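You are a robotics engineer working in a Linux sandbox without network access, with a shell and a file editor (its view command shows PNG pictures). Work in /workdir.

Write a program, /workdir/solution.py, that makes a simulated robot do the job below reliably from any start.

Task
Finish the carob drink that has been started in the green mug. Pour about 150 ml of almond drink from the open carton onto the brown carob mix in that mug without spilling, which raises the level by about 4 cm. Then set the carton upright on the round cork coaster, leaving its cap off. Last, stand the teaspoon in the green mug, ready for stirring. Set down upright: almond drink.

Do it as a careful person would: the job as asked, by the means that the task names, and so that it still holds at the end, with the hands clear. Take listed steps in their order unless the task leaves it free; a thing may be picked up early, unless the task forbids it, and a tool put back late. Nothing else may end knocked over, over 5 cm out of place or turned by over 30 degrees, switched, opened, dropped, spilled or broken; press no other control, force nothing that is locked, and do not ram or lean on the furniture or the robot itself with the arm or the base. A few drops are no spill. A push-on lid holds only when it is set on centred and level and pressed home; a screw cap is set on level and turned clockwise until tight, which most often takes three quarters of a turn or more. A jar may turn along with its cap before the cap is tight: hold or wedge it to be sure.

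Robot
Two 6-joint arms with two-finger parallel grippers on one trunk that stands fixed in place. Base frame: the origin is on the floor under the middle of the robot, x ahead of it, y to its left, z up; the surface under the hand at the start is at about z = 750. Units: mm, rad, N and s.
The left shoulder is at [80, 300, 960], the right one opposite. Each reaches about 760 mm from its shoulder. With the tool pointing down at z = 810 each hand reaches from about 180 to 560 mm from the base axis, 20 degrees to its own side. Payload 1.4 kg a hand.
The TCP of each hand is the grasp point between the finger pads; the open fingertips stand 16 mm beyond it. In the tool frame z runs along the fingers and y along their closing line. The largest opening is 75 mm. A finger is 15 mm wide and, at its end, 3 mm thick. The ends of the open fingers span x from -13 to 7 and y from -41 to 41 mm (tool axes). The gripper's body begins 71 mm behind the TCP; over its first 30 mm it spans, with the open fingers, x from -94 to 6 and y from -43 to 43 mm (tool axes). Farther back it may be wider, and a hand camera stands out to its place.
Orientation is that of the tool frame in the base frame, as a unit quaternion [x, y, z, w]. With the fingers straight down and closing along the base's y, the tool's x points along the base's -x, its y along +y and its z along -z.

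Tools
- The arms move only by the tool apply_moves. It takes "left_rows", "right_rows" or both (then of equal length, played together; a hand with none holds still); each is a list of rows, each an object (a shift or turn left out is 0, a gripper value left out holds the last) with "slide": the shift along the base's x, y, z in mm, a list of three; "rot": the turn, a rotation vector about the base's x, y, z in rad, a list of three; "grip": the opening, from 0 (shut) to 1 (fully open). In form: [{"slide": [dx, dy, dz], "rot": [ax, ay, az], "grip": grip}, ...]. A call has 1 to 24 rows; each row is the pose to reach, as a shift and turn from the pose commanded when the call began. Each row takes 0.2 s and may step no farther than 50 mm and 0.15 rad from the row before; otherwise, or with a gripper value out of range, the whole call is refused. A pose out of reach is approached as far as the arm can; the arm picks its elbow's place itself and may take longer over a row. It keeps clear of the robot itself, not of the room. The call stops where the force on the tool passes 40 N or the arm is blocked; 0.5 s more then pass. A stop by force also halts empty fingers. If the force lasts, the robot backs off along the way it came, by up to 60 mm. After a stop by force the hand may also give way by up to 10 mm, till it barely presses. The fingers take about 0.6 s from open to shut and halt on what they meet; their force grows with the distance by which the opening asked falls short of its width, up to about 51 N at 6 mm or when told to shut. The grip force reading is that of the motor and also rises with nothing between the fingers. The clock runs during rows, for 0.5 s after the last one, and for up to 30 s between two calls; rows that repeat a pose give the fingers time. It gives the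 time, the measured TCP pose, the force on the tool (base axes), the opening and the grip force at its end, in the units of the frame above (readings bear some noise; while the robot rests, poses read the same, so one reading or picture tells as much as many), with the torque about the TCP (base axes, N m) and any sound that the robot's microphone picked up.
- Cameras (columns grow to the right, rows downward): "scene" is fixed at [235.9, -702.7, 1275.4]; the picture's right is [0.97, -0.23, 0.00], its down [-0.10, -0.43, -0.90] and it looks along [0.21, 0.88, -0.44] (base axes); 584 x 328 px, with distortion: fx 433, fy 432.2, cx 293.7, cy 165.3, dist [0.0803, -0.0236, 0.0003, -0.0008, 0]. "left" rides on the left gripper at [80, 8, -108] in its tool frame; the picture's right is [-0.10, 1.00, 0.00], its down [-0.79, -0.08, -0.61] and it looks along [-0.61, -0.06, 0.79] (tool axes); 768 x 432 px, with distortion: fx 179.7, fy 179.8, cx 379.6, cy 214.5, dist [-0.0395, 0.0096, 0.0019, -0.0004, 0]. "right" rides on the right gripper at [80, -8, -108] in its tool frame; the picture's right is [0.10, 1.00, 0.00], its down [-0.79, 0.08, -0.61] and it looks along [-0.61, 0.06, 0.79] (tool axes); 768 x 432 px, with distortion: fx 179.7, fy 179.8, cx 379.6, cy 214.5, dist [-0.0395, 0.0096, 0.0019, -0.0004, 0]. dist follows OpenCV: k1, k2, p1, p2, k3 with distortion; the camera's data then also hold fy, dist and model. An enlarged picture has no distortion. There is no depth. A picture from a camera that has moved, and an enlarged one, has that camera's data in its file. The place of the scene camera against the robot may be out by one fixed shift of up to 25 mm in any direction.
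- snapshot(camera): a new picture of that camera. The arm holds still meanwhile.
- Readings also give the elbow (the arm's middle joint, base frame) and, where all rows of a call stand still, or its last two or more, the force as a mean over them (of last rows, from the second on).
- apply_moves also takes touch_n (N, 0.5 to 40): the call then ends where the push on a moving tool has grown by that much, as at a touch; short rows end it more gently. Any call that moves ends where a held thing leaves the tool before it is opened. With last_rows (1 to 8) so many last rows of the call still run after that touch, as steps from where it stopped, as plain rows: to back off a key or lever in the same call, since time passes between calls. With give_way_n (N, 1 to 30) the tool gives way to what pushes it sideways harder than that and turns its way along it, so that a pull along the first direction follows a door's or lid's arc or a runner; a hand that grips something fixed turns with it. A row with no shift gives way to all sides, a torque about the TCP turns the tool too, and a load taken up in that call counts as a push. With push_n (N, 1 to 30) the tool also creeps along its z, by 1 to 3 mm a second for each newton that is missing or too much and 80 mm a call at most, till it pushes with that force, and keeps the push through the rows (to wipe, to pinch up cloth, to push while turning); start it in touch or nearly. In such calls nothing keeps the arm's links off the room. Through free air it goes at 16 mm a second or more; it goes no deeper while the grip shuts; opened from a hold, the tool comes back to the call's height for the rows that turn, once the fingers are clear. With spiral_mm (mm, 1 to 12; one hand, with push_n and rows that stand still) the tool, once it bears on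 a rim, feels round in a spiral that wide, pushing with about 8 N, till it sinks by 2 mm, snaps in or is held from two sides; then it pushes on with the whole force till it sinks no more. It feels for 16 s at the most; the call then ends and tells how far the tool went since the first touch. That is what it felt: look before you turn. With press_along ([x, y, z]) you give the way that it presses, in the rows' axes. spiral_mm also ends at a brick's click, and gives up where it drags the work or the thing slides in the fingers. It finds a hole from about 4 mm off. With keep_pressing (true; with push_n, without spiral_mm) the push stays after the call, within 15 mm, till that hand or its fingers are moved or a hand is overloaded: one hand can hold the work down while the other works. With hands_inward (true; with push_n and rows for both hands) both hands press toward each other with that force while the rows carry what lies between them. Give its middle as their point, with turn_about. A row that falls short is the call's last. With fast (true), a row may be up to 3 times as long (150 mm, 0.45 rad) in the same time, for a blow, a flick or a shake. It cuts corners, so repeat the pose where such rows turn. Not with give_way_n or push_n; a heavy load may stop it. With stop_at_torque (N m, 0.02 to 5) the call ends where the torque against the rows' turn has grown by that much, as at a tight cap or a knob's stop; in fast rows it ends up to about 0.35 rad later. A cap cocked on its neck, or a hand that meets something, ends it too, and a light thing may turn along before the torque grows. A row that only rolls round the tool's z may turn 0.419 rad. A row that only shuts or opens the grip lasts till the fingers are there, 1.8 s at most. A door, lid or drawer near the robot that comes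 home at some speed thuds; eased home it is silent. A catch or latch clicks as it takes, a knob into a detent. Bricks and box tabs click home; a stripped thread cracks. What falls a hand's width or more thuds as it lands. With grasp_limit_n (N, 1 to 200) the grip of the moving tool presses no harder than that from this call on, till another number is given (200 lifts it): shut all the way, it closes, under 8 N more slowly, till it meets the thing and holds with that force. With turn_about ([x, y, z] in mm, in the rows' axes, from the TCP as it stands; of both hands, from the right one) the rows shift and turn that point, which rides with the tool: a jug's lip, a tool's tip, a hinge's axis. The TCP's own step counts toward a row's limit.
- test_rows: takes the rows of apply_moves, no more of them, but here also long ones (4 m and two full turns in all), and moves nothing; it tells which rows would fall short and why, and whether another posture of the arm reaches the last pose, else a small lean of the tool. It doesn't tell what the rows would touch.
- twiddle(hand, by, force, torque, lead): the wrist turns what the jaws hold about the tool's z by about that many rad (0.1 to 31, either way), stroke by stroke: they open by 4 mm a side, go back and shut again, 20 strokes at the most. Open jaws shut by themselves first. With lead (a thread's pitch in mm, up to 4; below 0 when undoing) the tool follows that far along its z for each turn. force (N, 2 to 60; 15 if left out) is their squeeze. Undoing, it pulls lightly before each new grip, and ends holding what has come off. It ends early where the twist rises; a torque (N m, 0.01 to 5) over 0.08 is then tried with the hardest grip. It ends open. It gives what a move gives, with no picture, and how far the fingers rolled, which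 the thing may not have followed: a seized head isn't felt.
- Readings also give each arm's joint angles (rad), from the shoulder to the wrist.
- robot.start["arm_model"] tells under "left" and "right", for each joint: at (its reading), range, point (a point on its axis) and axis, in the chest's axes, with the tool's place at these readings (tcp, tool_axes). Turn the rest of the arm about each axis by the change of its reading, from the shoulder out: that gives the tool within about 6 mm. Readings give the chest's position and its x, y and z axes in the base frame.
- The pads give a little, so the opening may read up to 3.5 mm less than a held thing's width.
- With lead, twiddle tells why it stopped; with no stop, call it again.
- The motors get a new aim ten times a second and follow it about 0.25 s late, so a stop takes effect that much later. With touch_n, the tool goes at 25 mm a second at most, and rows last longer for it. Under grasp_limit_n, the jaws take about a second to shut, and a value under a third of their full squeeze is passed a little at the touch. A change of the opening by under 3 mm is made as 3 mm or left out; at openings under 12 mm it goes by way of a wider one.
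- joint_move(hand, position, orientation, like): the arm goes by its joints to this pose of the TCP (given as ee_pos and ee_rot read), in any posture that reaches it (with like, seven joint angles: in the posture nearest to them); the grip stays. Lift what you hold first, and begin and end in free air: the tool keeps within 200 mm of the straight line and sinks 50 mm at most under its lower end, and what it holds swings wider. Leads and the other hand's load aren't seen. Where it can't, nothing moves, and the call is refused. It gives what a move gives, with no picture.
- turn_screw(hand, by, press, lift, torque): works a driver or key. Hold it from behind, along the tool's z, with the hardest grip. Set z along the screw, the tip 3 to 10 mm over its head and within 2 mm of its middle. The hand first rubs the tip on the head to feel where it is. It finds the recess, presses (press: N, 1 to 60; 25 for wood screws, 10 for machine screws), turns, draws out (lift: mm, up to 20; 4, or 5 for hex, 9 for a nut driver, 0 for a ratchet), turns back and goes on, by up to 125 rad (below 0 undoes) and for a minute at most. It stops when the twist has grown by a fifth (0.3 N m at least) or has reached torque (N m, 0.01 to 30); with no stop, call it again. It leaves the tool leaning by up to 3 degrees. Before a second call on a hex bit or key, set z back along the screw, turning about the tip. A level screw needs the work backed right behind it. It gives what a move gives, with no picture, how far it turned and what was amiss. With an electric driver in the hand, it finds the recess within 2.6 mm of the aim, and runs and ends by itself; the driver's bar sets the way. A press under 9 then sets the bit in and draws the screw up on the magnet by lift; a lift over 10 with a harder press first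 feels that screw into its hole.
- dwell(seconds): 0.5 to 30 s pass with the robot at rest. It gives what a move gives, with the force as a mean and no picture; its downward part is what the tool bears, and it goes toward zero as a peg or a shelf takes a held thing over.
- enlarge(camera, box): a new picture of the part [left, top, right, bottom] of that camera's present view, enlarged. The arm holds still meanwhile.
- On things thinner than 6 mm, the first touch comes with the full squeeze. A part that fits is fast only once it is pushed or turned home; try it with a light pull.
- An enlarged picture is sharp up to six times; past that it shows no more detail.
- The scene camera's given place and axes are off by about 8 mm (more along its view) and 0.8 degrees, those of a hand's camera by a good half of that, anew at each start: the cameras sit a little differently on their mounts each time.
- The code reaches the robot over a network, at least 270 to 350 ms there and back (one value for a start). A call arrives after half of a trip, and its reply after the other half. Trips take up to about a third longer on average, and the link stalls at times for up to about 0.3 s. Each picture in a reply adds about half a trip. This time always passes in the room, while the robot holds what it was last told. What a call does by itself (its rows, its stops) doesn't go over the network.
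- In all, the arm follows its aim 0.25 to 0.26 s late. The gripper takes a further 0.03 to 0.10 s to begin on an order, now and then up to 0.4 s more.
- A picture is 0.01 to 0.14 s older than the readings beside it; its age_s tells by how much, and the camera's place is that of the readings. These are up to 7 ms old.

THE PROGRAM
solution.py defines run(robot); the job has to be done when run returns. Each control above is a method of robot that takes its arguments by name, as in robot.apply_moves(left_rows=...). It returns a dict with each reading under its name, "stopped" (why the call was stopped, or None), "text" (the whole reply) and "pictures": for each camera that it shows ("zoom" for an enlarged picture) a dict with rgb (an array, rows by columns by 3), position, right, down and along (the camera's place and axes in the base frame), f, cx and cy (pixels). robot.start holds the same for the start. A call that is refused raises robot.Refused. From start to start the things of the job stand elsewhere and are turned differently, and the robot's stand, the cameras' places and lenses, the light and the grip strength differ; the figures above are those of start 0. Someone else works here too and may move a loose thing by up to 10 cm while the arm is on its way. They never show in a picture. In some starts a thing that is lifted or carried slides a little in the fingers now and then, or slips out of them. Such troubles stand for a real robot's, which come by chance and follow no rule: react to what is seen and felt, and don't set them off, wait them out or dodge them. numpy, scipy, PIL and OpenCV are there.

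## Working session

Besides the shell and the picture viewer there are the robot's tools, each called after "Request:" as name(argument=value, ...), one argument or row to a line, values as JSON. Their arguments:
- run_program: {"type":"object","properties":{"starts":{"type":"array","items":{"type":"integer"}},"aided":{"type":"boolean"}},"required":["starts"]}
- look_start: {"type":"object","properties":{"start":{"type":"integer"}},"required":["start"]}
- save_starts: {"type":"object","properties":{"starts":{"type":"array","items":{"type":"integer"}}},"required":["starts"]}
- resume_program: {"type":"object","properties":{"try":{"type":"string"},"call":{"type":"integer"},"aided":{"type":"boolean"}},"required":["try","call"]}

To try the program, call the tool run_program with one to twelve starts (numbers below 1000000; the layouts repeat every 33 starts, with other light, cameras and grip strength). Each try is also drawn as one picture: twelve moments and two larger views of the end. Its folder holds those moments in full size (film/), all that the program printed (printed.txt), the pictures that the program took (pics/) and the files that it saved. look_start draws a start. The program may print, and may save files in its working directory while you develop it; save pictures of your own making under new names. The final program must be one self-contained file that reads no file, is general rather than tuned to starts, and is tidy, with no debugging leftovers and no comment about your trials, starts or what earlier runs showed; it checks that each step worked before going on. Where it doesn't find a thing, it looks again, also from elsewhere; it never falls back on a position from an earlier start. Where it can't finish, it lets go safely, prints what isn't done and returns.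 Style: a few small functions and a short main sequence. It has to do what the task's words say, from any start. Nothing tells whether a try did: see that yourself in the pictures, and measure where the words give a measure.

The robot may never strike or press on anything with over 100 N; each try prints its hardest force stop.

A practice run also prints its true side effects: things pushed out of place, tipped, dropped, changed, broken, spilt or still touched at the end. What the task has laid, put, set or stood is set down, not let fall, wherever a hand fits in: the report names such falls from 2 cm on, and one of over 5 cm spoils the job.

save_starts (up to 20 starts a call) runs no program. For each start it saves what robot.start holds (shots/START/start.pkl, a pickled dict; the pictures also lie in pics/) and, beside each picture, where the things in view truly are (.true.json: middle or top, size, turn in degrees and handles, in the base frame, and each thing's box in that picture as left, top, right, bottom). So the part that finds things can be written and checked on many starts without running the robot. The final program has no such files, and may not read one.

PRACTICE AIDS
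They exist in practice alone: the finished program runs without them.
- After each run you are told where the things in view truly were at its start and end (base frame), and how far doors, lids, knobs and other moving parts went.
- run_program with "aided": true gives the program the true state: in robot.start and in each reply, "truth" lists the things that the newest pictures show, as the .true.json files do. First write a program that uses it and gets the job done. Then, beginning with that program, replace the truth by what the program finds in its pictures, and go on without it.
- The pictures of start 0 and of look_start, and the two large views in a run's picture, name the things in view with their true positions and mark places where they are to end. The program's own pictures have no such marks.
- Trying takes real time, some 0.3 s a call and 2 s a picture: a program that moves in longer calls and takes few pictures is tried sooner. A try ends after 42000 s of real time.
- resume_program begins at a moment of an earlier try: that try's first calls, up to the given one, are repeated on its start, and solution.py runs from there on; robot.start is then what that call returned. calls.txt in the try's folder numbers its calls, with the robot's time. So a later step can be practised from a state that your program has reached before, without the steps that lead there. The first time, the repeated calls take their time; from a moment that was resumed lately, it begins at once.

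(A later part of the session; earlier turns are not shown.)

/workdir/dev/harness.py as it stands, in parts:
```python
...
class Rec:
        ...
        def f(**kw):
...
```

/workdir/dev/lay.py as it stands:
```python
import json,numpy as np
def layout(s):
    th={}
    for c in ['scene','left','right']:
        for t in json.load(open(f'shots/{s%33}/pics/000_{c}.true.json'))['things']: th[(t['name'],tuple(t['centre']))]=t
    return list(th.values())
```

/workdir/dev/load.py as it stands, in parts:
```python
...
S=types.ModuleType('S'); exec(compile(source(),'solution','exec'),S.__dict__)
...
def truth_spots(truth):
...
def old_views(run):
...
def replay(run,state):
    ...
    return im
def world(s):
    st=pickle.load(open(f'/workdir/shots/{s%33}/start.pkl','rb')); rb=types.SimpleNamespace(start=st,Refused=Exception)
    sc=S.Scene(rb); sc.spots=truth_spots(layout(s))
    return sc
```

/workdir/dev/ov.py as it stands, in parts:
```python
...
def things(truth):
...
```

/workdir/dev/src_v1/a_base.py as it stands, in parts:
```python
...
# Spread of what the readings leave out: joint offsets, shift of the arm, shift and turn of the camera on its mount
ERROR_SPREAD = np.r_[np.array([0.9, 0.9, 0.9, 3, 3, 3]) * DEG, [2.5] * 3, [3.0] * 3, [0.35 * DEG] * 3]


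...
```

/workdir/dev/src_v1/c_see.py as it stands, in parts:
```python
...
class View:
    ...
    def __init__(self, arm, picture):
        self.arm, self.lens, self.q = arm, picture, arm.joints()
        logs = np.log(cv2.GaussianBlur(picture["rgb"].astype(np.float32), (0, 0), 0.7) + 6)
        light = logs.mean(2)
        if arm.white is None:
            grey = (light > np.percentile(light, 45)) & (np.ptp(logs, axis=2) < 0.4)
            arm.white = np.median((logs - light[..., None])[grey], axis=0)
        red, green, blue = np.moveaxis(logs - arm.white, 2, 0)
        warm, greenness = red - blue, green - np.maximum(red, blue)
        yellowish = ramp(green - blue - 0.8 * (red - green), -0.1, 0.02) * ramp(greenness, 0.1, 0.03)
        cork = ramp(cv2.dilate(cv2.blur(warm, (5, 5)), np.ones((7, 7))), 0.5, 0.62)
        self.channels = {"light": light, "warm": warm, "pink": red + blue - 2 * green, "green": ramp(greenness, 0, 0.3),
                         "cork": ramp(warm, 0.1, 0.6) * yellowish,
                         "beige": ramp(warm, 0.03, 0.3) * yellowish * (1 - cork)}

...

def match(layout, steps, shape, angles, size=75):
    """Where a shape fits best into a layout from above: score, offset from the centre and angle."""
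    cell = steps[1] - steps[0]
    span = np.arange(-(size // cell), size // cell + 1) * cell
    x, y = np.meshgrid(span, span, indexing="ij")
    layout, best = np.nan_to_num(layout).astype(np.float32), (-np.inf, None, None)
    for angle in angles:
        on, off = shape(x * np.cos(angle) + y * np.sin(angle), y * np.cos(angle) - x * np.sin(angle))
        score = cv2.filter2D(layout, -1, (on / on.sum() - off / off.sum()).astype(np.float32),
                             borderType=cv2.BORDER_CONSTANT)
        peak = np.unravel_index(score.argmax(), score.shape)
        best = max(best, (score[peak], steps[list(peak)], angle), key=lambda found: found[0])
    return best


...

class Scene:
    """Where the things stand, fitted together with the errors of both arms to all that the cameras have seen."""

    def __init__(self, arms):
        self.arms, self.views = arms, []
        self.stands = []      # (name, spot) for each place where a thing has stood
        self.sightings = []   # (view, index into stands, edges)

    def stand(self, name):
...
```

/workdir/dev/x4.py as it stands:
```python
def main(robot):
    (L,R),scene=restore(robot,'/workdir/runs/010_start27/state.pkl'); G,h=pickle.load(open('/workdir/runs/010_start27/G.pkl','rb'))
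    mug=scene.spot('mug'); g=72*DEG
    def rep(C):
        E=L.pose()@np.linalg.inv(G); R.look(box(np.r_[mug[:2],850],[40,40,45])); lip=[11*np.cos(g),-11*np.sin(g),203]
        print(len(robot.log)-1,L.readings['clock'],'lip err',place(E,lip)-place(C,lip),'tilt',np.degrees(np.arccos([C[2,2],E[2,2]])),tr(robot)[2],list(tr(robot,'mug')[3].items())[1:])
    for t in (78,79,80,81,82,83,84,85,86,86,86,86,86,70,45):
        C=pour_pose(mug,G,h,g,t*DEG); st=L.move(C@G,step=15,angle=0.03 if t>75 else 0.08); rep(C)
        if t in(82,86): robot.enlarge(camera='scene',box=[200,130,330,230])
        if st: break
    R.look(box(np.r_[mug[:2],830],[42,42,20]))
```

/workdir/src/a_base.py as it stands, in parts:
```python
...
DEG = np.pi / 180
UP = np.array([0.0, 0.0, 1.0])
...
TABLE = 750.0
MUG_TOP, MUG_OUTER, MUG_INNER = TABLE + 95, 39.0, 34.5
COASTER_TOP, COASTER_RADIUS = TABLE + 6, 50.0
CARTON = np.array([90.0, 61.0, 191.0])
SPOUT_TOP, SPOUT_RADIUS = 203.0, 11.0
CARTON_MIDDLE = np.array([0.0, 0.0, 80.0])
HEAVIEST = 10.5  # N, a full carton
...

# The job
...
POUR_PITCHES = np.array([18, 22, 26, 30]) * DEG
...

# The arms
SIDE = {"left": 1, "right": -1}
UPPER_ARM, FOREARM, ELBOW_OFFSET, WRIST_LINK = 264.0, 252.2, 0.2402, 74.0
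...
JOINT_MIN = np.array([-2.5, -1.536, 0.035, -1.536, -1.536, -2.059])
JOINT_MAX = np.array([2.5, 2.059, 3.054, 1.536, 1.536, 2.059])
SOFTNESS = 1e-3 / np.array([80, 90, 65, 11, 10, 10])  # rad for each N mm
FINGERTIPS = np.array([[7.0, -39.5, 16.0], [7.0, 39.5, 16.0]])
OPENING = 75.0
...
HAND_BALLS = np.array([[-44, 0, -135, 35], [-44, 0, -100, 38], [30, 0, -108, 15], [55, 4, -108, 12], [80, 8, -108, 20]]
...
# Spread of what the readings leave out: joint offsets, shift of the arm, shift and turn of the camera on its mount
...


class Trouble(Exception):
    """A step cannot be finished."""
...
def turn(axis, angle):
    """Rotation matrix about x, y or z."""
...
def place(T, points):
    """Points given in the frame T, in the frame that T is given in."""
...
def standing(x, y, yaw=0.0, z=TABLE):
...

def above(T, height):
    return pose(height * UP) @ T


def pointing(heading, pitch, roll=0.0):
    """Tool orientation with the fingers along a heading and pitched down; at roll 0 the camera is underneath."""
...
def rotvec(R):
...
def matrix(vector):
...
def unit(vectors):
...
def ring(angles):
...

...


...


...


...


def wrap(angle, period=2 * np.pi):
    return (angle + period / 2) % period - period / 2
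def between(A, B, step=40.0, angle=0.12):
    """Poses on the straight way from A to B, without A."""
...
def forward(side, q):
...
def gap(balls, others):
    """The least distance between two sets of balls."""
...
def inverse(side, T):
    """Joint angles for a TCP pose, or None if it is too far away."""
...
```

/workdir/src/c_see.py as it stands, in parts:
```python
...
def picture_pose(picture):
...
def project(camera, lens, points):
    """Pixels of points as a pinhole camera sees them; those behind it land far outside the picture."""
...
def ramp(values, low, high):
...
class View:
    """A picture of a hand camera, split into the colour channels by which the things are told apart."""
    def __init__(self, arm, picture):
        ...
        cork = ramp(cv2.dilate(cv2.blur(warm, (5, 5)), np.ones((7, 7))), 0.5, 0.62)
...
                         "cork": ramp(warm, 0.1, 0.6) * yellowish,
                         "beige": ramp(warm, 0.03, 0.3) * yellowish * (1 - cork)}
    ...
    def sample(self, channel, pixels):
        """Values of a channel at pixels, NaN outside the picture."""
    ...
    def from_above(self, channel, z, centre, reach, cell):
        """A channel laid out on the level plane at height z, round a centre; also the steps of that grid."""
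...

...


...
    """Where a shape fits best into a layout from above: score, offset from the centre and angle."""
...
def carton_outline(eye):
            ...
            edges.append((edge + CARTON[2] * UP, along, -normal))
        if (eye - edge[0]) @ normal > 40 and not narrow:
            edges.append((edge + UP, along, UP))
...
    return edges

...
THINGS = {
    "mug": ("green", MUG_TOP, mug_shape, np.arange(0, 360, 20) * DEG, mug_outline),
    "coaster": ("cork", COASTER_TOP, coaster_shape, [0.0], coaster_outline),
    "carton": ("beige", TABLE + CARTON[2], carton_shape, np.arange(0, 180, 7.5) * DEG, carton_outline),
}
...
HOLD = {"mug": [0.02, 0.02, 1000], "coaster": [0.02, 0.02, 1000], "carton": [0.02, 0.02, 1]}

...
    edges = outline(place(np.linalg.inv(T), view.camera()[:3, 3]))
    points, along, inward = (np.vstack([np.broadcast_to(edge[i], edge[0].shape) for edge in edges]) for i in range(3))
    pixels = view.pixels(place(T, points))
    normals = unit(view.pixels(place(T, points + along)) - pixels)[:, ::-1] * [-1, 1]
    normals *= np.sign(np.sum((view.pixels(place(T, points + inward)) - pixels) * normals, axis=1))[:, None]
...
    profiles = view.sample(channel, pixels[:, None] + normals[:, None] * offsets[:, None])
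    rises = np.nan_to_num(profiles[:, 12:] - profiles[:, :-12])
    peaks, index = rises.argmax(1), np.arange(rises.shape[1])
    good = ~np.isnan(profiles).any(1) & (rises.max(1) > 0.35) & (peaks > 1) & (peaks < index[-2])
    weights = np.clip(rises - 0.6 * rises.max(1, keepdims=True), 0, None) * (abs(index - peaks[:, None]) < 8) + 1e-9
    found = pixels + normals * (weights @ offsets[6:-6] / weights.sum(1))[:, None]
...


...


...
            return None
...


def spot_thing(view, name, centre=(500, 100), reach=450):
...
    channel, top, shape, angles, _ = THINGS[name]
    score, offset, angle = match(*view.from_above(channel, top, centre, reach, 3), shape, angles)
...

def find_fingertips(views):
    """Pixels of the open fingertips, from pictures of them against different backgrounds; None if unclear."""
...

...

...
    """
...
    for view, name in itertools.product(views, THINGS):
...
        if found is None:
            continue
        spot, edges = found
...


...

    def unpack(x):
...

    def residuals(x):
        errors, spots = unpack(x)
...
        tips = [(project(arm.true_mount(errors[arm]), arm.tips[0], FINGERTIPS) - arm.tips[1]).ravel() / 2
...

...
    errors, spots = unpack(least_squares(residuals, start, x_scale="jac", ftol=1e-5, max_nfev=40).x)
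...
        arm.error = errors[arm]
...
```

View /workdir/dev/m.png

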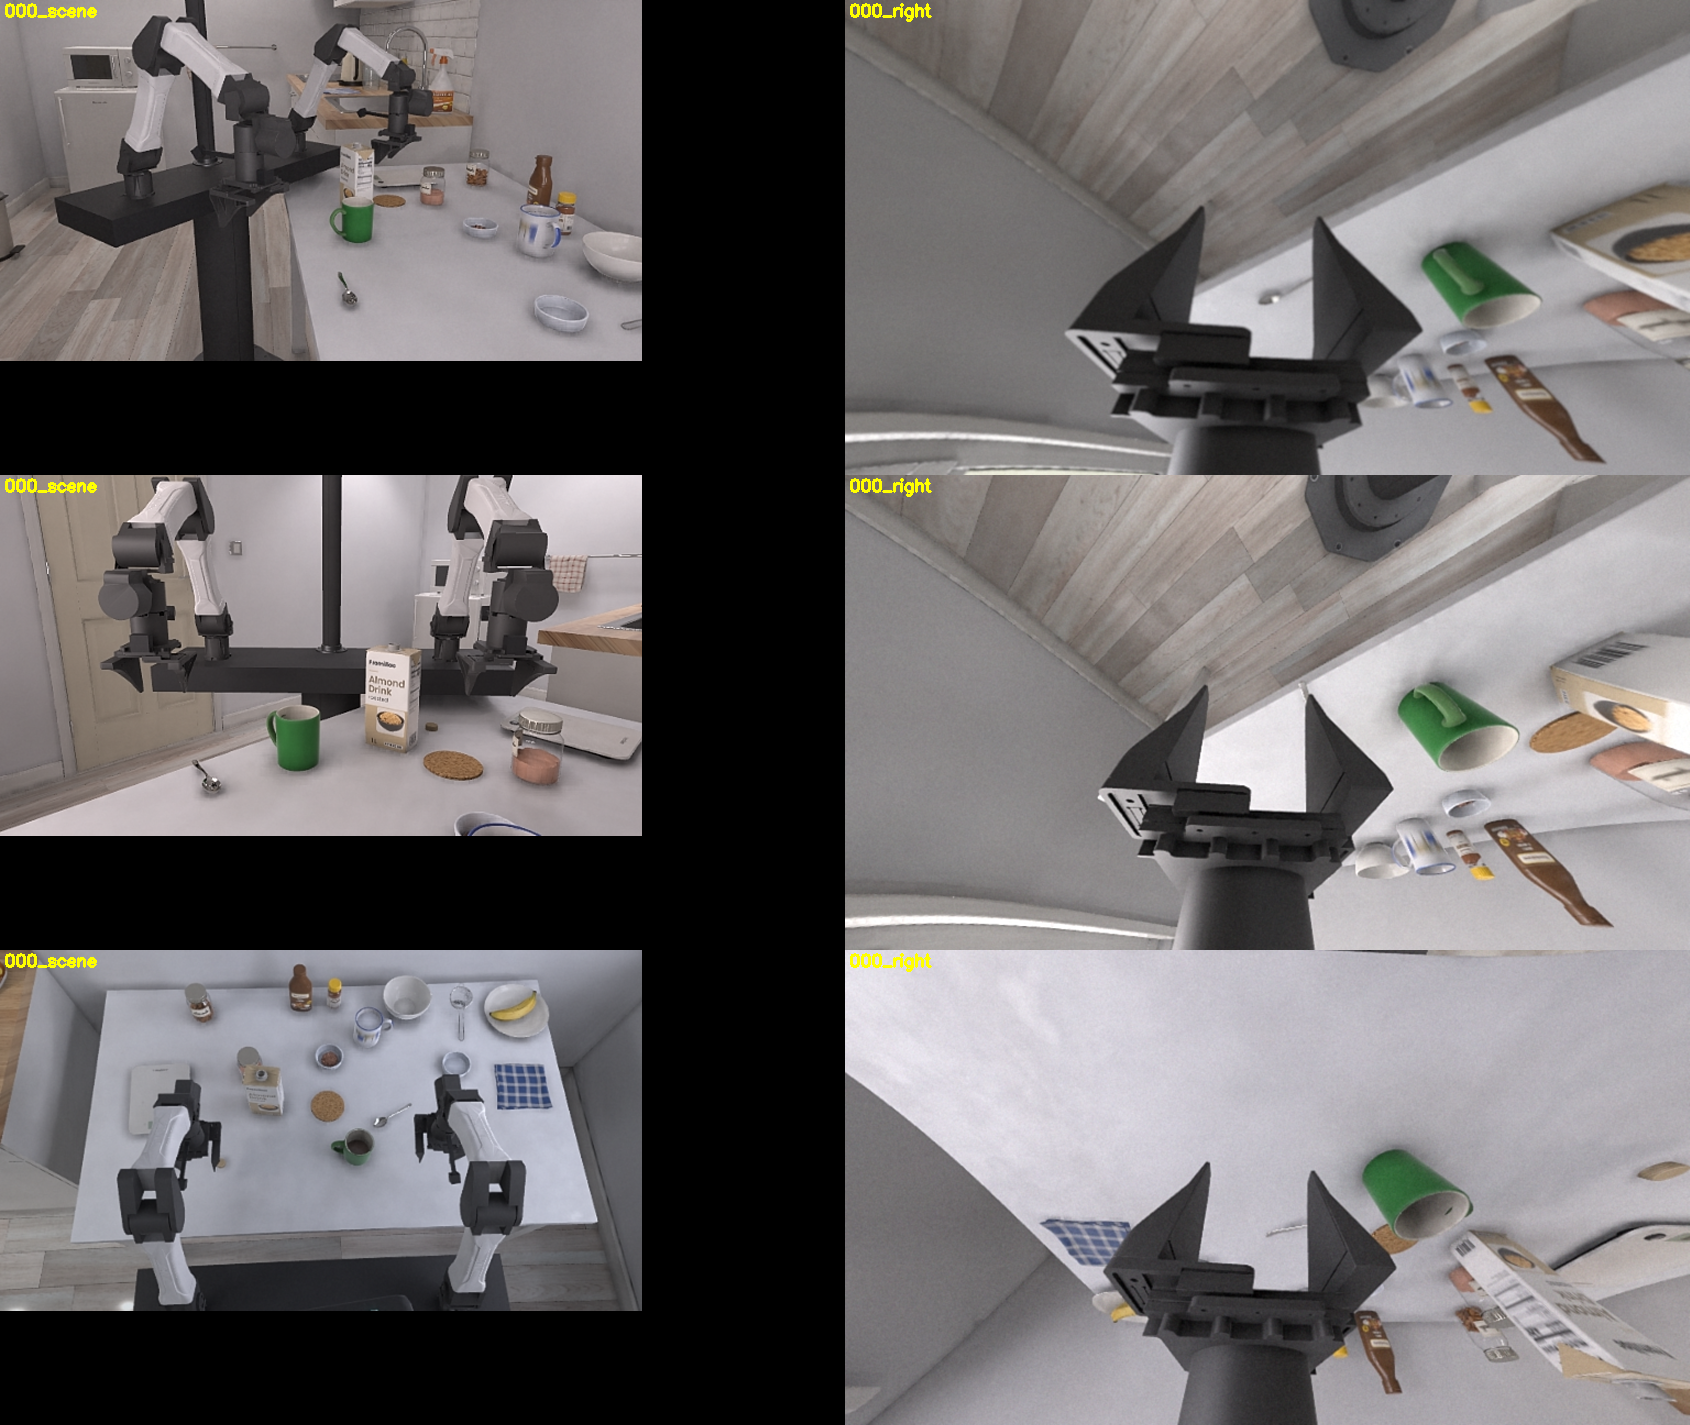

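```bash
cd /workdir; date; cp -r src dev/src_v1; python3 - <<'E'
import re
p='src/a_base.py'; s=open(p).read()
s=s.replace('''POUR_PITCHES = np.array([18, 22, 26, 30]) * DEG
''','''SPOON_TIP = np.array([70.0, 0.0, 12.0])

# The job
RISE = 40.0  # of the level in the mug
CARTON_SQUEEZE = 24  # N
CARRY_HEIGHT = 35.0
POUR_PITCHES = np.array([18, 22, 26, 30]) * DEG
POUR_SIDE = 72 * DEG  # the carton tips this far to the right of where the fingers point
DRY_TILT, LAST_TILT = 46 * DEG, 97 * DEG
''')
s=s.replace('''ERROR_SPREAD = np.r_[np.array([0.9, 0.9, 0.9, 3, 3, 3]) * DEG, [2.5] * 3, [3.0] * 3, [0.35 * DEG] * 3]
''','''ERROR_SPREAD = np.r_[np.array([0.9, 0.9, 0.9, 3, 3, 3]) * DEG, [2.5] * 3, [3.0, 3.0, 5.0], [0.35 * DEG] * 3]
# Postures high above the table: out of the way, and looking at the work area with the wrist turned various ways
PARKED = {"left": [0.4, -0.08, 1.18, 1.4, 0, 0], "right": [-0.2, -0.08, 1.18, 1.4, 0, 0]}
LOOKOUTS = {"left": [[-0.15, -0.08, 1.18, 1.4, -0.2, 0.3], [0.7, -0.1, 0.95, 1.4, 1.1, -1.4],
                     [-0.28, -0.3, 1.3, 1.1, 0.24, -1.5], [-0.6, -0.19, 1.15, 1.3, -0.82, 0.96]],
            "right": [[0.41, 0.06, 1.07, 1.4, -0.2, 0.3], [0.93, -0.08, 0.95, 1.35, 0.76, -0.83],
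                      [0.47, -0.15, 1.0, 1.3, -0.27, 1.6], [0.0, 0.1, 0.95, 1.2, -0.85, 1.5]]}
''')
s=s.replace('''def pointing(heading''','''def above(T, height):
    return pose(height * UP) @ T


def pointing(heading''')
s=s.replace('''def wrap(angle''','''def lattice(*axes):
    return np.array(list(itertools.product(*axes)), float)


def around(spot, reach, top=TABLE):
    """The corners of a box on the table round a spot."""
    return lattice(spot[0] + np.array([-reach, reach]), spot[1] + np.array([-reach, reach]), [TABLE, top])


def bearing(start, end):
    return np.arctan2(end[1] - start[1], end[0] - start[0])


def apart(a, b):
    return np.hypot(a[0] - b[0], a[1] - b[1])


def wrap(angle''')
open(p,'w').write(s)
E
cat > src/b_arm.py <<'E'
# ---------------------------------------------------------------- arms

class Arm:
    """One arm with its camera. It takes and gives true poses: the readings corrected by the errors in `error`."""

    def __init__(self, robot, name):
        self.robot, self.name, self.side = robot, name, SIDE[name]
        self.shoulder = np.array([60.0, 300.0 * self.side])
        self.readings = dict(robot.start)
        self.error = np.zeros(len(ERROR_SPREAD))
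        self.home = self.joints()
        self.lens = robot.start["pictures"][name]
        self.mount = np.linalg.inv(self.read_pose()) @ picture_pose(self.lens)
        self.white = self.tips = None
        self.hold = None  # the TCP's pose in the frame of the thing that it holds
        self.taken_at, self.held_width = None, 0.0
        self.load, self.load_point = 0.0, np.zeros(3)

    def read(self, key):
        return np.array(self.readings[f"{self.name}_{key}"], float)

    def read_pose(self):
        return pose(self.read("ee_pos"), Rotation.from_quat(self.read("ee_rot")).as_matrix())

    def joints(self):
        j, mirror = self.read("joint angles"), -self.side
        return np.array([mirror * j[0], j[1], j[3], j[4], mirror * (j[5] - np.pi / 2), mirror * j[6]])

    def shift(self, error):
        """Shift of the whole arm; the joint offsets are taken to leave the TCP in place at the home posture."""
        return error[6:9] + forward(self.side, self.home)[:3, 3] - forward(self.side, self.home + error[:6])[:3, 3]

    def pose(self, q=None, error=None):
        error = self.error if error is None else error
        return pose(self.shift(error)) @ forward(self.side, (self.joints() if q is None else q) + error[:6])

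    def held_pose(self):
        return self.pose() @ np.linalg.inv(self.hold)

    def true_mount(self, error=None):
        error = self.error if error is None else error
        return self.mount @ pose(error[9:12], matrix(error[12:15]))

    def body(self, q=None):
        q = self.joints() if q is None else q
        return body(self.side, q + self.error[:6]) + np.r_[self.shift(self.error), 0]

    def solve(self, T):
        """The joint readings at which the tool truly is at T, or None."""
        q = inverse(self.side, pose(-self.shift(self.error)) @ T)
        return None if q is None else q - self.error[:6]

    def margin(self, T, load=0.0):
        """How far the joints stay from their limits at T under a load; below zero where T is out of reach."""
        q = self.solve(T)
        if q is None:
            return -1.0
        both = np.array([q, self.aim(q, load)])
        return min((both - JOINT_MIN).min(), (JOINT_MAX - both).min(), both[:, 2].min() - ELBOW_OFFSET - 0.15)

    def levers(self, q):
        """How fast each joint raises the load."""
        heights = [place(forward(self.side, q + nudge), self.load_point)[2] for nudge in np.eye(7, 6) * 1e-4]
        return (np.array(heights[:6]) - heights[6]) / 1e-4

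    def aim(self, q, load):
        """The posture to ask for so that the soft joints come to rest at q under a load (N)."""
        return q + load * SOFTNESS * self.levers(q) if load else q

    def send(self, rows, **options):
        reply = self.robot.apply_moves(**{f"{self.name}_rows": rows}, **options)
        self.readings.update(reply)
        if "now the measured one" in (reply["stopped"] or ""):
            self.load = 0.0
        if self.hold is not None and self.read("grip_width") < self.held_width / 2:
            self.hold, self.load = None, 0.0
            raise Trouble(f"the {self.name} hand lost what it held")
        if reply["stopped"]:
            raise Trouble(f"the {self.name} arm was stopped: {reply['stopped']}")

    def play(self, postures, load=None):
        """Runs through joint postures, a row for each, going over to a new load; then weighs the load by the sag."""
        origin = forward(self.side, self.aim(self.joints(), self.load))
        loads = np.linspace(self.load, self.load if load is None else load, len(postures) + 1)[1:]
        aims = [forward(self.side, self.aim(q, weight)) for q, weight in zip(postures, loads)]
        self.load = loads[-1]
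        for first in range(0, len(aims), 24):
            self.send([{"slide": (T[:3, 3] - origin[:3, 3]).tolist(),
                        "rot": rotvec(T[:3, :3] @ origin[:3, :3].T).tolist()} for T in aims[first:first + 24]])
            origin = aims[first:first + 24][-1]
        if self.load:
            levers = self.levers(postures[-1])
            self.load += levers @ (postures[-1] - self.joints()) / (levers @ (SOFTNESS * levers))

    def move(self, *path, step=35.0, angle=0.11, load=None):
        """Moves in straight lines through the poses of a path."""
        path = (self.pose(),) + path
        postures = [self.solve(T) for A, B in zip(path, path[1:]) for T in between(A, B, step, angle)]
        if any(q is None for q in postures):
            raise Trouble(f"a pose is out of the {self.name} arm's reach")
        self.play(postures, load)

    def swing(self, *route):
        """Moves by the joints through the postures of a route."""
        postures = [self.joints()]
        for q in route:
            poses = [forward(self.side, p) for p in np.linspace(postures[-1], q, 21)]
            rows = max(len(between(A, B, 2.0, 0.006)) for A, B in zip(poses, poses[1:]))
            postures += list(np.linspace(postures[-1], q, rows + 1)[1:])
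        self.play(postures[1:])

    def open(self, width=OPENING):
        self.hold, self.load = None, 0.0
        self.send([{"grip": width / OPENING}])

    def shut(self, frame, narrowest, widest, squeeze=200):
        """Shuts the fingers on a thing that rests at frame; tells by their opening whether they hold it."""
        self.send([{"grip": 0.0}], grasp_limit_n=squeeze)
        self.held_width = float(self.read("grip_width"))
        if not narrowest < self.held_width < widest:
            return False
        found = np.linalg.inv(frame) @ self.pose()
        self.taken_at, self.hold = frame, square(found)
        return True

    def look(self, points=None, box=None):
        """An enlarged picture of the part of the camera's view that holds these points."""
        size = np.array(self.lens["rgb"].shape[1::-1])
        if box is None:
            pixels = project(self.pose() @ self.true_mount(), self.lens, points)
            low, high = np.clip(pixels.min(0) - 10, 0, size - 40), np.clip(pixels.max(0) + 10, 40, size)
            box = [*low, *high]
        reply = self.robot.enlarge(camera=self.name, box=[int(edge) for edge in box])
        return View(self, reply["pictures"]["zoom"])


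def square(hold):
    """A hold as the fingers leave it once shut: the thing's y axis lies along their closing line, through the TCP."""
    closing = hold[:3, 1] * np.sign(hold[1, 1])
    return pose(hold[:3, 3] * [1, 0, 1], matrix(np.cross(closing, [0, 1, 0])) @ hold[:3, :3])


E
python3 - <<'E'
p='/workdir/src/c_see.py'; s=open(p).read()
s=s.replace('''        self.channels = {"light": light, "warm": warm, "pink": red + blue - 2 * green, "green": ramp(greenness, 0, 0.3),
''','''        self.grain = max(picture["f"] / 300, 1.0)
        contrast = cv2.morphologyEx(light, cv2.MORPH_GRADIENT, np.ones((int(2 * self.grain) + 1,) * 2))
        self.channels = {"light": light, "pink": red + blue - 2 * green, "green": ramp(greenness, 0, 0.3),
                         "busy": ramp(contrast, 0.06, 0.25) * ramp(abs(warm) + abs(red - green), 0.5, 0.3),
''')
s=s.replace('''def match(layout''','''def spoon_shape(u, v):
    """The bowl lies on the +u side."""
    handle = np.maximum(abs(v) - np.interp(u, [-70, 26], [5, 2]), abs(u + 20) - 50)
    outside = np.minimum(handle, 14.5 * (np.hypot((u - 48) / 22, v / 14.5) - 1))
    return outside < 0.8, (outside > 4) & (outside < 12)


def match(layout''')
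s=s.replace("def match(layout, steps, shape, angles, size=75):","def match(layout, steps, shape, angles, size=84):")
s=s.replace('''        if (eye - edge[0]) @ normal > 40 and not narrow:
            edges.append((edge + UP, along, UP))
''','''        if (eye - edge[0]) @ normal > 40 and not narrow:
            edges.append((edge + UP, along, UP))
        if (eye - edge[0]) @ normal > 40 and narrow:
            for slope in (UP + along, UP - along):
                edges.append((normal * 46 + 162.5 * UP + np.outer(np.linspace(4, 22, 6), slope), slope, UP))
''')
i=s.index('def trace('); j=s.index('def find_fingertips')
s=s[:i]+'''def trace(view, name, T, reach):
    """Finds the edges of a thing that is near the pose T: rows of own point, pixel and edge normal; and their share."""
    channel, outline = THINGS[name][0], THINGS[name][4]
    edges = outline(place(np.linalg.inv(T), view.camera()[:3, 3]))
    points, along, inward = (np.vstack([np.broadcast_to(edge[i], edge[0].shape) for edge in edges]) for i in range(3))
    pixels = view.pixels(place(T, points))
    normals = unit(view.pixels(place(T, points + along)) - pixels)[:, ::-1] * [-1, 1]
    normals *= np.sign(np.sum((view.pixels(place(T, points + inward)) - pixels) * normals, axis=1))[:, None]
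    offsets = np.arange(-reach - 1.5, reach + 1.6, 0.25) * view.grain
    profiles = view.sample(channel, pixels[:, None] + normals[:, None] * offsets[:, None])
    rises = np.nan_to_num(profiles[:, 12:] - profiles[:, :-12])
    peaks, index = rises.argmax(1), np.arange(rises.shape[1])
    good = ~np.isnan(profiles).any(1) & (rises.max(1) > 0.35) & (peaks > 1) & (peaks < index[-2])
    weights = np.clip(rises - 0.6 * rises.max(1, keepdims=True), 0, None) * (abs(index - peaks[:, None]) < 8) + 1e-9
    found = pixels + normals * (weights @ offsets[6:-6] / weights.sum(1))[:, None]
    return np.c_[points, found, normals][good], good.mean()


def misfit(view, camera, edges, T):
    """How far the traced edges lie from those of a thing at the pose T, in units of the tracing noise."""
    gaps = project(camera, view.lens, place(T, edges[:, :3])) - edges[:, 3:5]
    return np.sum(gaps * edges[:, 5:7], axis=1) / view.grain


def refine(view, name, guess, frame=standing, hold=None, share=0.4, reach=8):
    """Fits the three numbers of a thing's frame to its edges; gives them and the edges, or None if too few fit."""
    values, camera, hold = guess, view.camera(), HOLD[name] if hold is None else hold
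    for width in (reach, 5, 4):
        edges, found = trace(view, name, frame(*values), width)
        if found < share:
            return None
        values = least_squares(lambda x: np.r_[misfit(view, camera, edges, frame(*x)), (x - guess) * hold],
                               values, loss="soft_l1", x_scale=[1, 1, 0.02]).x
    fitting = abs(misfit(view, camera, edges, frame(*values))) < 2
    return (values, edges) if found * fitting.mean() >= share else None


def spot_thing(view, name, centre=(500, 100), reach=450):
    """Looks for the mug, coaster or carton in one view; gives its spot (x, y, yaw) and traced edges, or None."""
    channel, top, shape, angles, _ = THINGS[name]
    score, offset, angle = match(*view.from_above(channel, top, centre, reach, 3), shape, angles)
    return refine(view, name, np.r_[centre[:2] + offset, angle if name == "carton" else 0.0]) if score > 0.4 else None


def spot_spoon(view, centre, reach, z=TABLE):
    """Looks for the spoon lying level at height z; gives its spot (x, y, yaw), or None."""
    _, offset, angle = match(*view.from_above("busy", z + 7, centre, reach + 84, 2.5), spoon_shape,
                             np.arange(0, 360, 5) * DEG)
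    centre = centre[:2] + offset
    score, offset, angle = match(*view.from_above("busy", z + 7, centre, 95, 1.0), spoon_shape,
                                 angle + np.arange(-4, 5) * DEG)
    return np.r_[centre + offset, angle] if score > 0.45 else None


def drink_level(view, mug):
    """Height of the drink over the table, read where it meets the far wall of the mug; None if that is unclear."""
    eye, heights = view.camera()[:3, 3], np.arange(6, 90, 0.5)
    out = ring(bearing(eye, mug) + np.linspace(-45, 45, 41) * DEG)
    points = np.r_[mug[:2], TABLE] + (33.2 + 0.035 * heights)[:, None, None] * out + heights[:, None, None] * UP
    at_rim = points + (eye - points) * (MUG_TOP - points[..., 2:]) / (eye[2] - points[..., 2:])
    pink = np.where(np.linalg.norm(at_rim[..., :2] - mug[:2], axis=2) < MUG_INNER - 1.5,
                    view.sample("pink", view.pixels(points)), np.nan)
    bands = np.lib.stride_tricks.sliding_window_view(pink, 6, axis=0).mean(2)
    steps = np.ma.masked_invalid(bands[:-8] - bands[8:])
    strength = np.where(steps.count(1) >= 10, np.ma.median(steps, axis=1).filled(0), 0)
    if strength.max() < 0.02:
        return None
    weights = np.clip(strength - 0.7 * strength.max(), 0, None) * (abs(np.arange(len(strength)) - strength.argmax()) < 8)
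    return weights @ (heights[:len(strength)] + 3.25) / weights.sum()


'''+s[j:]
i=s.index('class Scene')
s=s[:i]+'''def gather(views, slack):
    """The places where things were seen to stand, as (name, spot), and the sightings, as (view, place's index, edges).

    A thing that is seen farther than slack from where it was seen before counts as standing in a new place.
    """
    stands, sightings = [], []
    for view, name in itertools.product(views, THINGS):
        found = spot_thing(view, name)
        if found is None:
            continue
        spot, edges = found
        same = [i for i, (other, known) in enumerate(stands)
                if other == name and apart(spot, known) < slack and abs(wrap(spot[2] - known[2], np.pi)) < slack / 100]
        if not same:
            same, stands = [len(stands)], stands + [(name, spot)]
        edges[:, :2] *= np.sign(np.cos(spot[2] - stands[same[0]][1][2]))
        sightings.append((view, same[0], edges))
    return stands, sightings


def adjust(arms, stands, sightings, tolerance):
    """Fits the arms' errors and the spots together to all traced edges; sets the errors and gives the spots."""
    size, first = len(ERROR_SPREAD), np.array([spot for _, spot in stands])
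    hold, views = np.array([HOLD[name] for name, _ in stands]), {view for view, _, _ in sightings}

    def unpack(x):
        return dict(zip(arms, x[:2 * size].reshape(2, -1) * ERROR_SPREAD)), x[2 * size:].reshape(-1, 3)

    def residuals(x):
        errors, spots = unpack(x)
        cameras, frames = {view: view.camera(errors[view.arm]) for view in views}, [standing(*spot) for spot in spots]
        gaps = np.concatenate([misfit(view, cameras[view], edges, frames[i]) for view, i, edges in sightings]) / tolerance
        tips = [(project(arm.true_mount(errors[arm]), arm.tips[0], FINGERTIPS) - arm.tips[1]).ravel() / 2
                for arm in arms if arm.tips]
        return np.concatenate([0.6 * gaps / (1 + gaps ** 2) ** 0.25, x[:2 * size], ((spots - first) * hold).ravel(), *tips])

    start = np.r_[np.concatenate([arm.error / ERROR_SPREAD for arm in arms]), first.ravel()]
    errors, spots = unpack(least_squares(residuals, start, x_scale="jac", ftol=1e-5, max_nfev=40).x)
    for arm in arms:
        arm.error = errors[arm]
    return spots


def calibrate(arms, views):
    """Works out the arms' errors, going through the views anew as the fit gets better; gives the things' spots."""
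    for slack, tolerance in ((120, 3.0), (15, 1.0), (8, 1.0)):
        stands, sightings = gather(views, slack)
        if any(sum(view.arm is arm for view, _, _ in sightings) < 4 for arm in arms):
            raise Trouble("too little of the things is in sight")
        spots = adjust(arms, stands, sightings, tolerance)
    support = np.bincount([i for _, i, _ in sightings], [len(edges) for _, _, edges in sightings])
    return {stands[i][0]: spots[i] for i in np.argsort(support)}


'''
open(p,'w').write(s)
E
cat > src/d_plan.py <<'E'
# ---------------------------------------------------------------- planning

CARTON_POINTS = lattice(np.linspace(-45, 45, 7), [-30, 30], np.linspace(0, CARTON[2], 28))
HAND_POINTS = np.vstack([lattice(np.linspace(-94, 10, 7), [-58, 58], [-58]), lattice([-40, 7], [-45, 45], [-20]),
                         lattice(np.linspace(-94, 6, 5), [-45, 45], [-75, -100]),
                         lattice([65, 95], [-10, 25], [-122, -94])])


class Scene:
    """The arms and what is known of the things."""

    def __init__(self, robot):
        self.left, self.right = self.arms = [Arm(robot, name) for name in SIDE]
        self.spots = {}  # name: (x, y, yaw) for the things that stand free
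        self.first_level = None

    def other(self, arm):
        return self.right if arm is self.left else self.left

    def room(self, balls, ignore=()):
        """The least distance of balls (x, y, z, radius) from the table, the robot's platform and the things."""
        x, y, z, radius = balls.T
        gaps = [np.where(z < 930, np.maximum(x - 150, z - 900), np.inf)] + ([] if "table" in ignore else [z - TABLE])
        for name, reach, top in (("mug", 41, MUG_TOP), ("mug", 78, MUG_TOP - 10), ("carton", 55, TABLE + SPOUT_TOP + 6)):
            if name in self.spots and name not in ignore:
                gaps.append(np.maximum(np.hypot(x - self.spots[name][0], y - self.spots[name][1]) - reach, z - top))
        return (np.min(gaps, axis=0) - radius).min()

    def ease(self, arm, poses, load=0.0, ignore=(), fingers=True):
        """How comfortably the arm takes all these poses, as a joint margin; below zero if it cannot."""
        worst = 0.3
        for T in poses:
            worst = min(worst, arm.margin(T, load))
            if worst < 0:
                break
            balls = arm.body(arm.solve(T))
            worst = min(worst, self.room(balls if fingers else balls[:-4], ignore) / 150)
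        return worst


def best(options, what):
    """The option with the greatest merit, without that merit, which comes first in each."""
    option = max(options, key=lambda option: option[0], default=None)
    if option is None:
        raise Trouble(f"no way was found to {what}")
    return option[1:]


def viewpoint(arm, scene, target, azimuth, distance, elevation, avoid=None):
    """A tool pose from which the camera looks at a target, as nearly from the given place as the arm can."""
    avoid = scene.other(arm).body() if avoid is None else avoid
    changes = lattice(np.arange(-80, 81, 20) * DEG, np.array([0, -5, 6]) * DEG, [0, -50, 50, 100], [0, -0.25, 0.15],
                      [0, -0.45, 0.45, -0.9, 0.9], [0, -0.6, 0.6])
    for turned, raised, farther, nod, pan, roll in changes[np.argsort(abs(changes) @ [1.4, 6, 0.012, 1, 0.5, 0.3])]:
        heading, pitch = azimuth + turned + np.pi, elevation + raised
        eye = target - (distance + farther) * pointing(heading, pitch)[:, 2]
        R = pointing(heading, pitch, roll) @ turn("x", pan) @ turn("y", 0.11 - nod)
        T = pose(eye - R @ arm.mount[:3, 3], R)
        if arm.margin(T) > 0.08:
            balls = arm.body(arm.solve(T))
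            if gap(balls, avoid) > 50 and scene.room(balls) > 35:
                return T
    raise Trouble(f"the {arm.name} camera finds no place to look from")


def carton_grip(pitch, askew=0.0):
    """The TCP in the carton's frame when the fingers hold its broad faces from a narrow side, pitched down.

    Fingers that come askew reach only just past the corners.
    """
    pitches = np.array([18, 30, 45, 60, 90]) * DEG
    depth, drop = np.interp(pitch, pitches, [34, 28, 28, 33, 45]), np.interp(pitch, pitches, [72, 66, 52, 44, 40])
    if abs(askew) > 12 * DEG:
        depth = 8 - 16 * np.cos(pitch) + CARTON[1] / 2 * np.sin(abs(askew))
    face = pose([-CARTON[0] / 2, 0, CARTON[2] - drop], turn("z", askew))
    return face @ pose([depth, -np.clip(depth * np.tan(askew), -4, 4), 0], pointing(0, pitch))


def hover(T):
    """T raised until the fingertips are clear of a standing carton's top."""
    return above(T, TABLE + CARTON[2] + 32 - T[2, 3])


def grip_ease(scene, frame, grip, load=HEAVIEST):
    """How comfortably the left hand comes down over a carton that stands at frame, and bears a load."""
    arm, T = scene.left, frame @ grip
    arm.load_point = place(np.linalg.inv(grip), CARTON_MIDDLE)
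    return min(scene.ease(arm, [T, above(T, CARRY_HEIGHT)], load, ["carton"]), arm.margin(hover(T)))


def pouring_grips(scene, spot):
    """The flat grips, fit for pouring, that can be taken on a carton at spot: (merit, frame, grip)."""
    for pitch, flip in itertools.product(POUR_PITCHES, (0, np.pi)):
        frame, grip = standing(spot[0], spot[1], spot[2] + flip), carton_grip(pitch)
        comfort = grip_ease(scene, frame, grip)
        if comfort > 0.05:
            yield min(comfort, 0.15) - 0.5 * (pitch - POUR_PITCHES[0]), frame, grip


def turning_grips(scene, spot):
    """Grips with which a carton at spot can be turned towards the arm: (merit, frame, grip, turn)."""
    x, y, yaw = spot
    facing = bearing(scene.left.shoulder, spot)
    for pitch, flip, askew in lattice(np.arange(20, 91, 10), (0, 180), (0, 9, 15, 19, 23)) * DEG:
        wanted = wrap(facing - yaw - flip)
        frame, askew = standing(x, y, yaw + flip), askew * np.sign(wanted)
        comfort = grip_ease(scene, frame, carton_grip(pitch, askew), 0)
        if comfort < 0.04 or abs(wanted) > 120 * DEG:
            continue
        further = np.clip(wanted - askew, -45 * DEG, 45 * DEG)
        grip = carton_grip(pitch, askew)
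        if min(grip_ease(scene, frame @ standing(0, 0, further * part, 0), grip, 0) for part in (0.5, 1)) > 0.04:
            yield min(comfort, 0.12) - 0.5 * abs(askew) - 0.03 * abs(wanted), frame, grip, further


def pour_pose(mug, hold, heading, tilt):
    """The TCP when the carton is tilted so far: as low as may be, and from DRY_TILT on with the lip over the mug."""
    out = ring(np.array(-POUR_SIDE))
    R = turn("z", heading) @ matrix(np.cross(UP, out) * tilt)
    short = np.interp(tilt, [0, 25 * DEG, DRY_TILT], [150, 85, 6])
    lip = np.r_[mug[:2], 0] - short * turn("z", heading) @ out
    carton = pose(lip - R @ (out * SPOUT_RADIUS + SPOUT_TOP * UP), R)
    points = np.vstack([place(carton, CARTON_POINTS), place(carton @ hold, HAND_POINTS)])
    floor = np.interp(np.linalg.norm(points[:, :2] - mug[:2], axis=1), [50, 62, 88, 112],
                      [MUG_TOP + 12, MUG_TOP + 4, MUG_TOP, TABLE + CARRY_HEIGHT])
    return above(carton @ hold, (floor - points[:, 2]).max())


def pour_headings(scene):
    """Headings of the held carton with which it can be tipped over the mug: (merit, heading)."""
    arm, mug = scene.left, scene.spots["mug"]
    for heading in np.arange(-120, 80, 5) * DEG:
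        poses = (pour_pose(mug, arm.hold, heading, tilt) for tilt in np.linspace(LAST_TILT, 0, 7))
        comfort = min(arm.margin(T, arm.load) for T in poses)
        if comfort > 0:
            yield min(comfort, 0.25) - 0.02 * abs(heading - bearing(arm.shoulder, mug)), heading


def coaster_frames(scene):
    """Poses in which the held carton can be set on the coaster: (merit, frame)."""
    arm, (x, y, _) = scene.left, scene.spots["coaster"]
    for change in np.arange(-90, 91, 10) * DEG:
        frame = standing(x, y, bearing(arm.shoulder, (x, y)) + change, COASTER_TOP)
        comfort = grip_ease(scene, frame, arm.hold, arm.load)
        if comfort > 0.02:
            yield comfort - 0.05 * abs(change), frame


def spoon_grip(along, heading, pitch, sideways=0.0):
    """The TCP in the spoon's frame when the fingertips stand on the table on either side of the handle."""
    R = turn("x", sideways) @ pointing(heading, pitch)
    lowest = min(([7, 0, 16], [-8, 0, 16]), key=lambda corner: (R @ corner)[2])
    return pose([along, 0, 0] - R @ lowest, R)


def spoon_ease(scene, frame, grip):
    poses = [above(frame @ grip, height) for height in (-8, 60, 120)]
    return scene.ease(scene.right, poses, ignore=["table"])


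def standing_grips(scene, spot):
    """Grips on the handle's end with the camera on the bowl's side, fit to stand the spoon up: (merit, frame, grip)."""
    for pitch in np.array([100, 110, 120]) * DEG:
        grip = spoon_grip(-48, np.pi, pitch)
        comfort = spoon_ease(scene, standing(*spot), grip)
        if comfort > 0.08:
            yield min(comfort, 0.2) - 0.2 * abs(pitch - 110 * DEG), standing(*spot), grip


def relaying_grips(scene, spot):
    """Grips with which the spoon can be laid so that it offers a standing grip: (merit, frame, grip, new frame)."""
    towards = ring(np.array(bearing(spot, scene.spots["mug"])))
    lays = []
    for shift, yaw in lattice([0, 35, 70], np.arange(0, 360, 20) * DEG):
        lay = np.r_[(spot + shift * towards)[:2], yaw]
        merit = max((option[0] for option in standing_grips(scene, lay)), default=0)
        if merit > 0.1 and apart(lay, scene.spots["mug"]) > min(165, apart(spot, scene.spots["mug"]) - 1):
            lays.append((merit + shift / 3000, standing(*lay)))
    for heading, pitch, sideways in lattice([0, 180], [60, 75, 90, 105, 120], [0, -12, 12, -22, 22]) * DEG:
        grip = spoon_grip(-20, heading, pitch, sideways)
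        comfort = spoon_ease(scene, standing(*spot), grip)
        for merit, lay in lays if comfort > 0.06 else ():
            both = min(comfort, spoon_ease(scene, lay, grip), 0.2)
            if both > 0.06:
                yield merit + both - 0.4 * abs(sideways) - 0.05 * abs(pitch - np.pi / 2), standing(*spot), grip, lay


def spoon_in_mug(mug, heading):
    """The spoon's frame when it stands on the bottom of the mug, leaning a little along a heading."""
    R = turn("z", heading) @ turn("y", 10 * DEG) @ turn("z", np.pi) @ turn("y", np.pi / 2)
    return pose(np.r_[mug[:2], TABLE + 9] - 9 * ring(np.array(heading)) - R @ SPOON_TIP, R)


def backed_off(T):
    """T drawn back along the fingers and up, clear of the mug and the spoon in it."""
    return above(T @ pose([0, 0, -60]), 30)


def spoon_headings(scene):
    """Headings with which the held spoon can be lowered into the mug: (merit, heading)."""
    arm, mug = scene.right, scene.spots["mug"]
    for change in np.arange(-90, 91, 10) * DEG:
        heading = bearing(arm.shoulder, mug) + change
        T = spoon_in_mug(mug, heading) @ arm.hold
        comfort = scene.ease(arm, [T, above(T, 115), backed_off(T)], fingers=False)
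        if comfort > 0.03:
            yield comfort - 0.03 * abs(change), heading


E
python3 - <<'E'
p='/workdir/src/a_base.py'; s=open(p).read()
i=s.index('HAND_BALLS ='); j=s.index('# Spread of')
s=s[:i]+'''# Balls (x, y, z, radius) in the tool frame that cover wrist, camera and gripper; the last four are the fingers
HAND_BALLS = np.array([[-44, 0, -135, 35], [-44, 0, -100, 38], [30, 0, -108, 15], [55, 4, -108, 12], [80, 8, -108, 20]]
                      + [[x, y, z, r] for x, z, r in ((-72, -68, 28), (-44, -62, 28), (-14, -62, 28), (-20, -25, 20),
                                                      (-3, 5, 12)) for y in (-36, 36)], float)
'''+s[j:]
open(p,'w').write(s)
E
cat > src/e_steps.py <<'E'
# ---------------------------------------------------------------- moving about and looking

def travel(arm, scene, q):
    """Swings an arm to a posture, lifting it over the things where they are in the way."""
    start, lift, other = arm.joints(), np.array([0, -0.35, 0, 0, 0, 0]), scene.other(arm).body()

    def clearance(postures):
        return min(min(scene.room(balls), gap(balls, other)) for balls in map(arm.body, postures))

    needed = min(clearance([start, q]) - 8, 40)
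    for route in ([q], [q + lift, q], [start + lift, q + lift, q], [start + lift, PARKED[arm.name], q + lift, q]):
        if clearance(np.vstack([np.linspace(A, B, 12) for A, B in zip([start] + route, route)])) > needed:
            return arm.swing(*route)
    raise Trouble(f"the {arm.name} arm finds no free way")


def park(arm, scene):
    travel(arm, scene, np.array(PARKED[arm.name]))


def survey(scene):
    """Looks at the table with both hands from several postures, to find the things and the arms' own errors."""
    views = []
    for arm in scene.arms:
        T = arm.pose()
        if T[2, 3] < 940:
            raised = pose([T[0, 3] - 10, T[1, 3], 1070], pointing(bearing(arm.shoulder, T[:2, 3]), 1.0))
            arm.move(above(T, 940 - T[2, 3]), raised)
    scene.left.swing(PARKED["left"])
    for arm in (scene.right, scene.left):
        fingers = []
        for q in LOOKOUTS[arm.name]:
            arm.swing(q)
            views.append(arm.look(WORK_AREA))
            if q in LOOKOUTS[arm.name][::3]:
                fingers.append(arm.look(box=[290, 160, 470, 260]))
        arm.tips = find_fingertips(fingers)
        arm.swing(PARKED[arm.name])
    scene.spots = calibrate(scene.arms, views)


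def sight(arm, scene, name, reach=150):
    """Looks for a thing round its last spot from where the arm is, and notes where it is; gives the view, or None."""
    centre = scene.spots.get(name, USUAL_SPOTS[name])
    if name == "spoon":
        view = arm.look(around(centre, reach + 70))
        spot = spot_spoon(view, centre, reach)
    else:
        view = arm.look(around(centre, reach, THINGS[name][1]))
        spot, _ = spot_thing(view, name, centre, reach + 60) or (None, None)
    if spot is None:
        return None
    scene.spots[name] = spot
    return view


def find(arm, scene, name):
    """Looks at a thing from above, and from other places if it does not show; gives its spot."""
    top = THINGS[name][1] if name in THINGS else TABLE
    for aside, distance, reach in ((0, 260, 150), (0.7, 330, 250), (-0.7, 330, 250), (0, 400, 400)):
        if name not in scene.spots:
            distance, reach = distance + 80, reach + 120
        target = np.r_[scene.spots.get(name, USUAL_SPOTS[name])[:2], top]
        T = viewpoint(arm, scene, target, bearing(target, arm.shoulder) + aside, distance, 55 * DEG)
        travel(arm, scene, arm.solve(T))
        if sight(arm, scene, name, reach):
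            return scene.spots[name]
    raise Trouble(f"the {name} was not found")


# ---------------------------------------------------------------- the carton

def grasp_carton(scene, frame, grip):
    """Comes down over the carton that was seen at frame and grips it; False if it turns out not to be there."""
    arm = scene.left
    travel(arm, scene, arm.solve(above(hover(frame @ grip), 25)))
    arm.move(hover(frame @ grip))
    expected = np.r_[frame[:2, 3], bearing((0, 0), frame[:2, 0])]
    seen = refine(arm.look(place(frame, lattice([-60, 45], [-50, 50], [150, 205]))), "carton", expected,
                  hold=[0.5, 0.1, 60], share=0.15, reach=16)
    if seen is None or apart(seen[0], expected) > 15:
        return False
    frame = standing(*seen[0])
    T = frame @ grip
    arm.move(above(hover(T), -10))
    arm.move(above(T, 10), step=20)
    if np.linalg.norm(arm.pose()[:3, 3] - above(T, 10)[:3, 3]) < 15:
        arm.move(T)
        if arm.shut(frame, CARTON[1] - 7, CARTON[1] + 4, CARTON_SQUEEZE):
            arm.load_point = place(np.linalg.inv(arm.hold), CARTON_MIDDLE)
            del scene.spots["carton"]
            return True
    leave_carton(scene)
    return False


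def leave_carton(scene):
    """Opens the left hand and draws it up and away from the standing carton."""
    arm = scene.left
    if arm.hold is not None:
        T = arm.held_pose()
        scene.spots["carton"] = np.r_[T[:2, 3], bearing((0, 0), T[:2, 0])]
    arm.open()
    arm.move(above(hover(arm.pose()), 20), step=25)


def take_carton(scene):
    """Lifts the carton in a grip fit for pouring; where it offers none, it is first turned where it stands."""
    arm = scene.left
    park(scene.right, scene)
    for _ in range(8):
        spot = find(arm, scene, "carton")
        options = list(pouring_grips(scene, spot))
        if not options:
            frame, grip, further = best(turning_grips(scene, spot), "grip the carton")
            if grasp_carton(scene, frame, grip):
                arm.move(arm.held_pose() @ standing(0, 0, further, 0) @ arm.hold, step=10, angle=0.06)
                leave_carton(scene)
        elif grasp_carton(scene, *best(options, "grip the carton")):
            T = arm.pose()
            arm.play([arm.joints()] * 3 + [arm.solve(above(T, height)) for height in (8, 20)], load=0.8 * HEAVIEST)
            return arm.move(above(T, CARRY_HEIGHT), step=15)
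    raise Trouble("the carton could not be gripped")


def carry(scene, goal):
    """Carries the carton upright to a TCP pose: low where the way is free, else over the mug."""
    arm, start = scene.left, scene.left.pose()
    for height in (0, 100):
        path = [above(start, height), above(goal, height)]
        poses = between(*path, 20)
        cartons = np.vstack([place(T @ np.linalg.inv(arm.hold), CARTON_POINTS) for T in poses])
        clear = height or scene.room(np.c_[cartons, np.zeros(len(cartons))], ["table"]) > 10
        if clear and scene.ease(arm, poses, arm.load) > 0.02:
            return arm.move(*path, goal, step=20, angle=0.08)
    raise Trouble("the carton finds no free way")


def set_down(scene, frame):
    """Lowers the carton to a frame, lets the surface take its weight and lets go."""
    arm = scene.left
    T = frame @ arm.hold
    arm.move(above(T, 10), step=10)
    arm.play([arm.solve(above(T, 3))] + [arm.solve(T)] * 6, load=0)
    leave_carton(scene)


def watch_mug(scene, view=None):
    """Reads the mug's spot and the drink's level with the right camera; the level is None if it cannot be read."""
    mug = scene.spots["mug"]
    view = scene.right.look(np.vstack([around(mug, 52, MUG_TOP), np.r_[mug[:2], MUG_TOP + 90]]))
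    seen = refine(view, "mug", mug)
    if seen is None:
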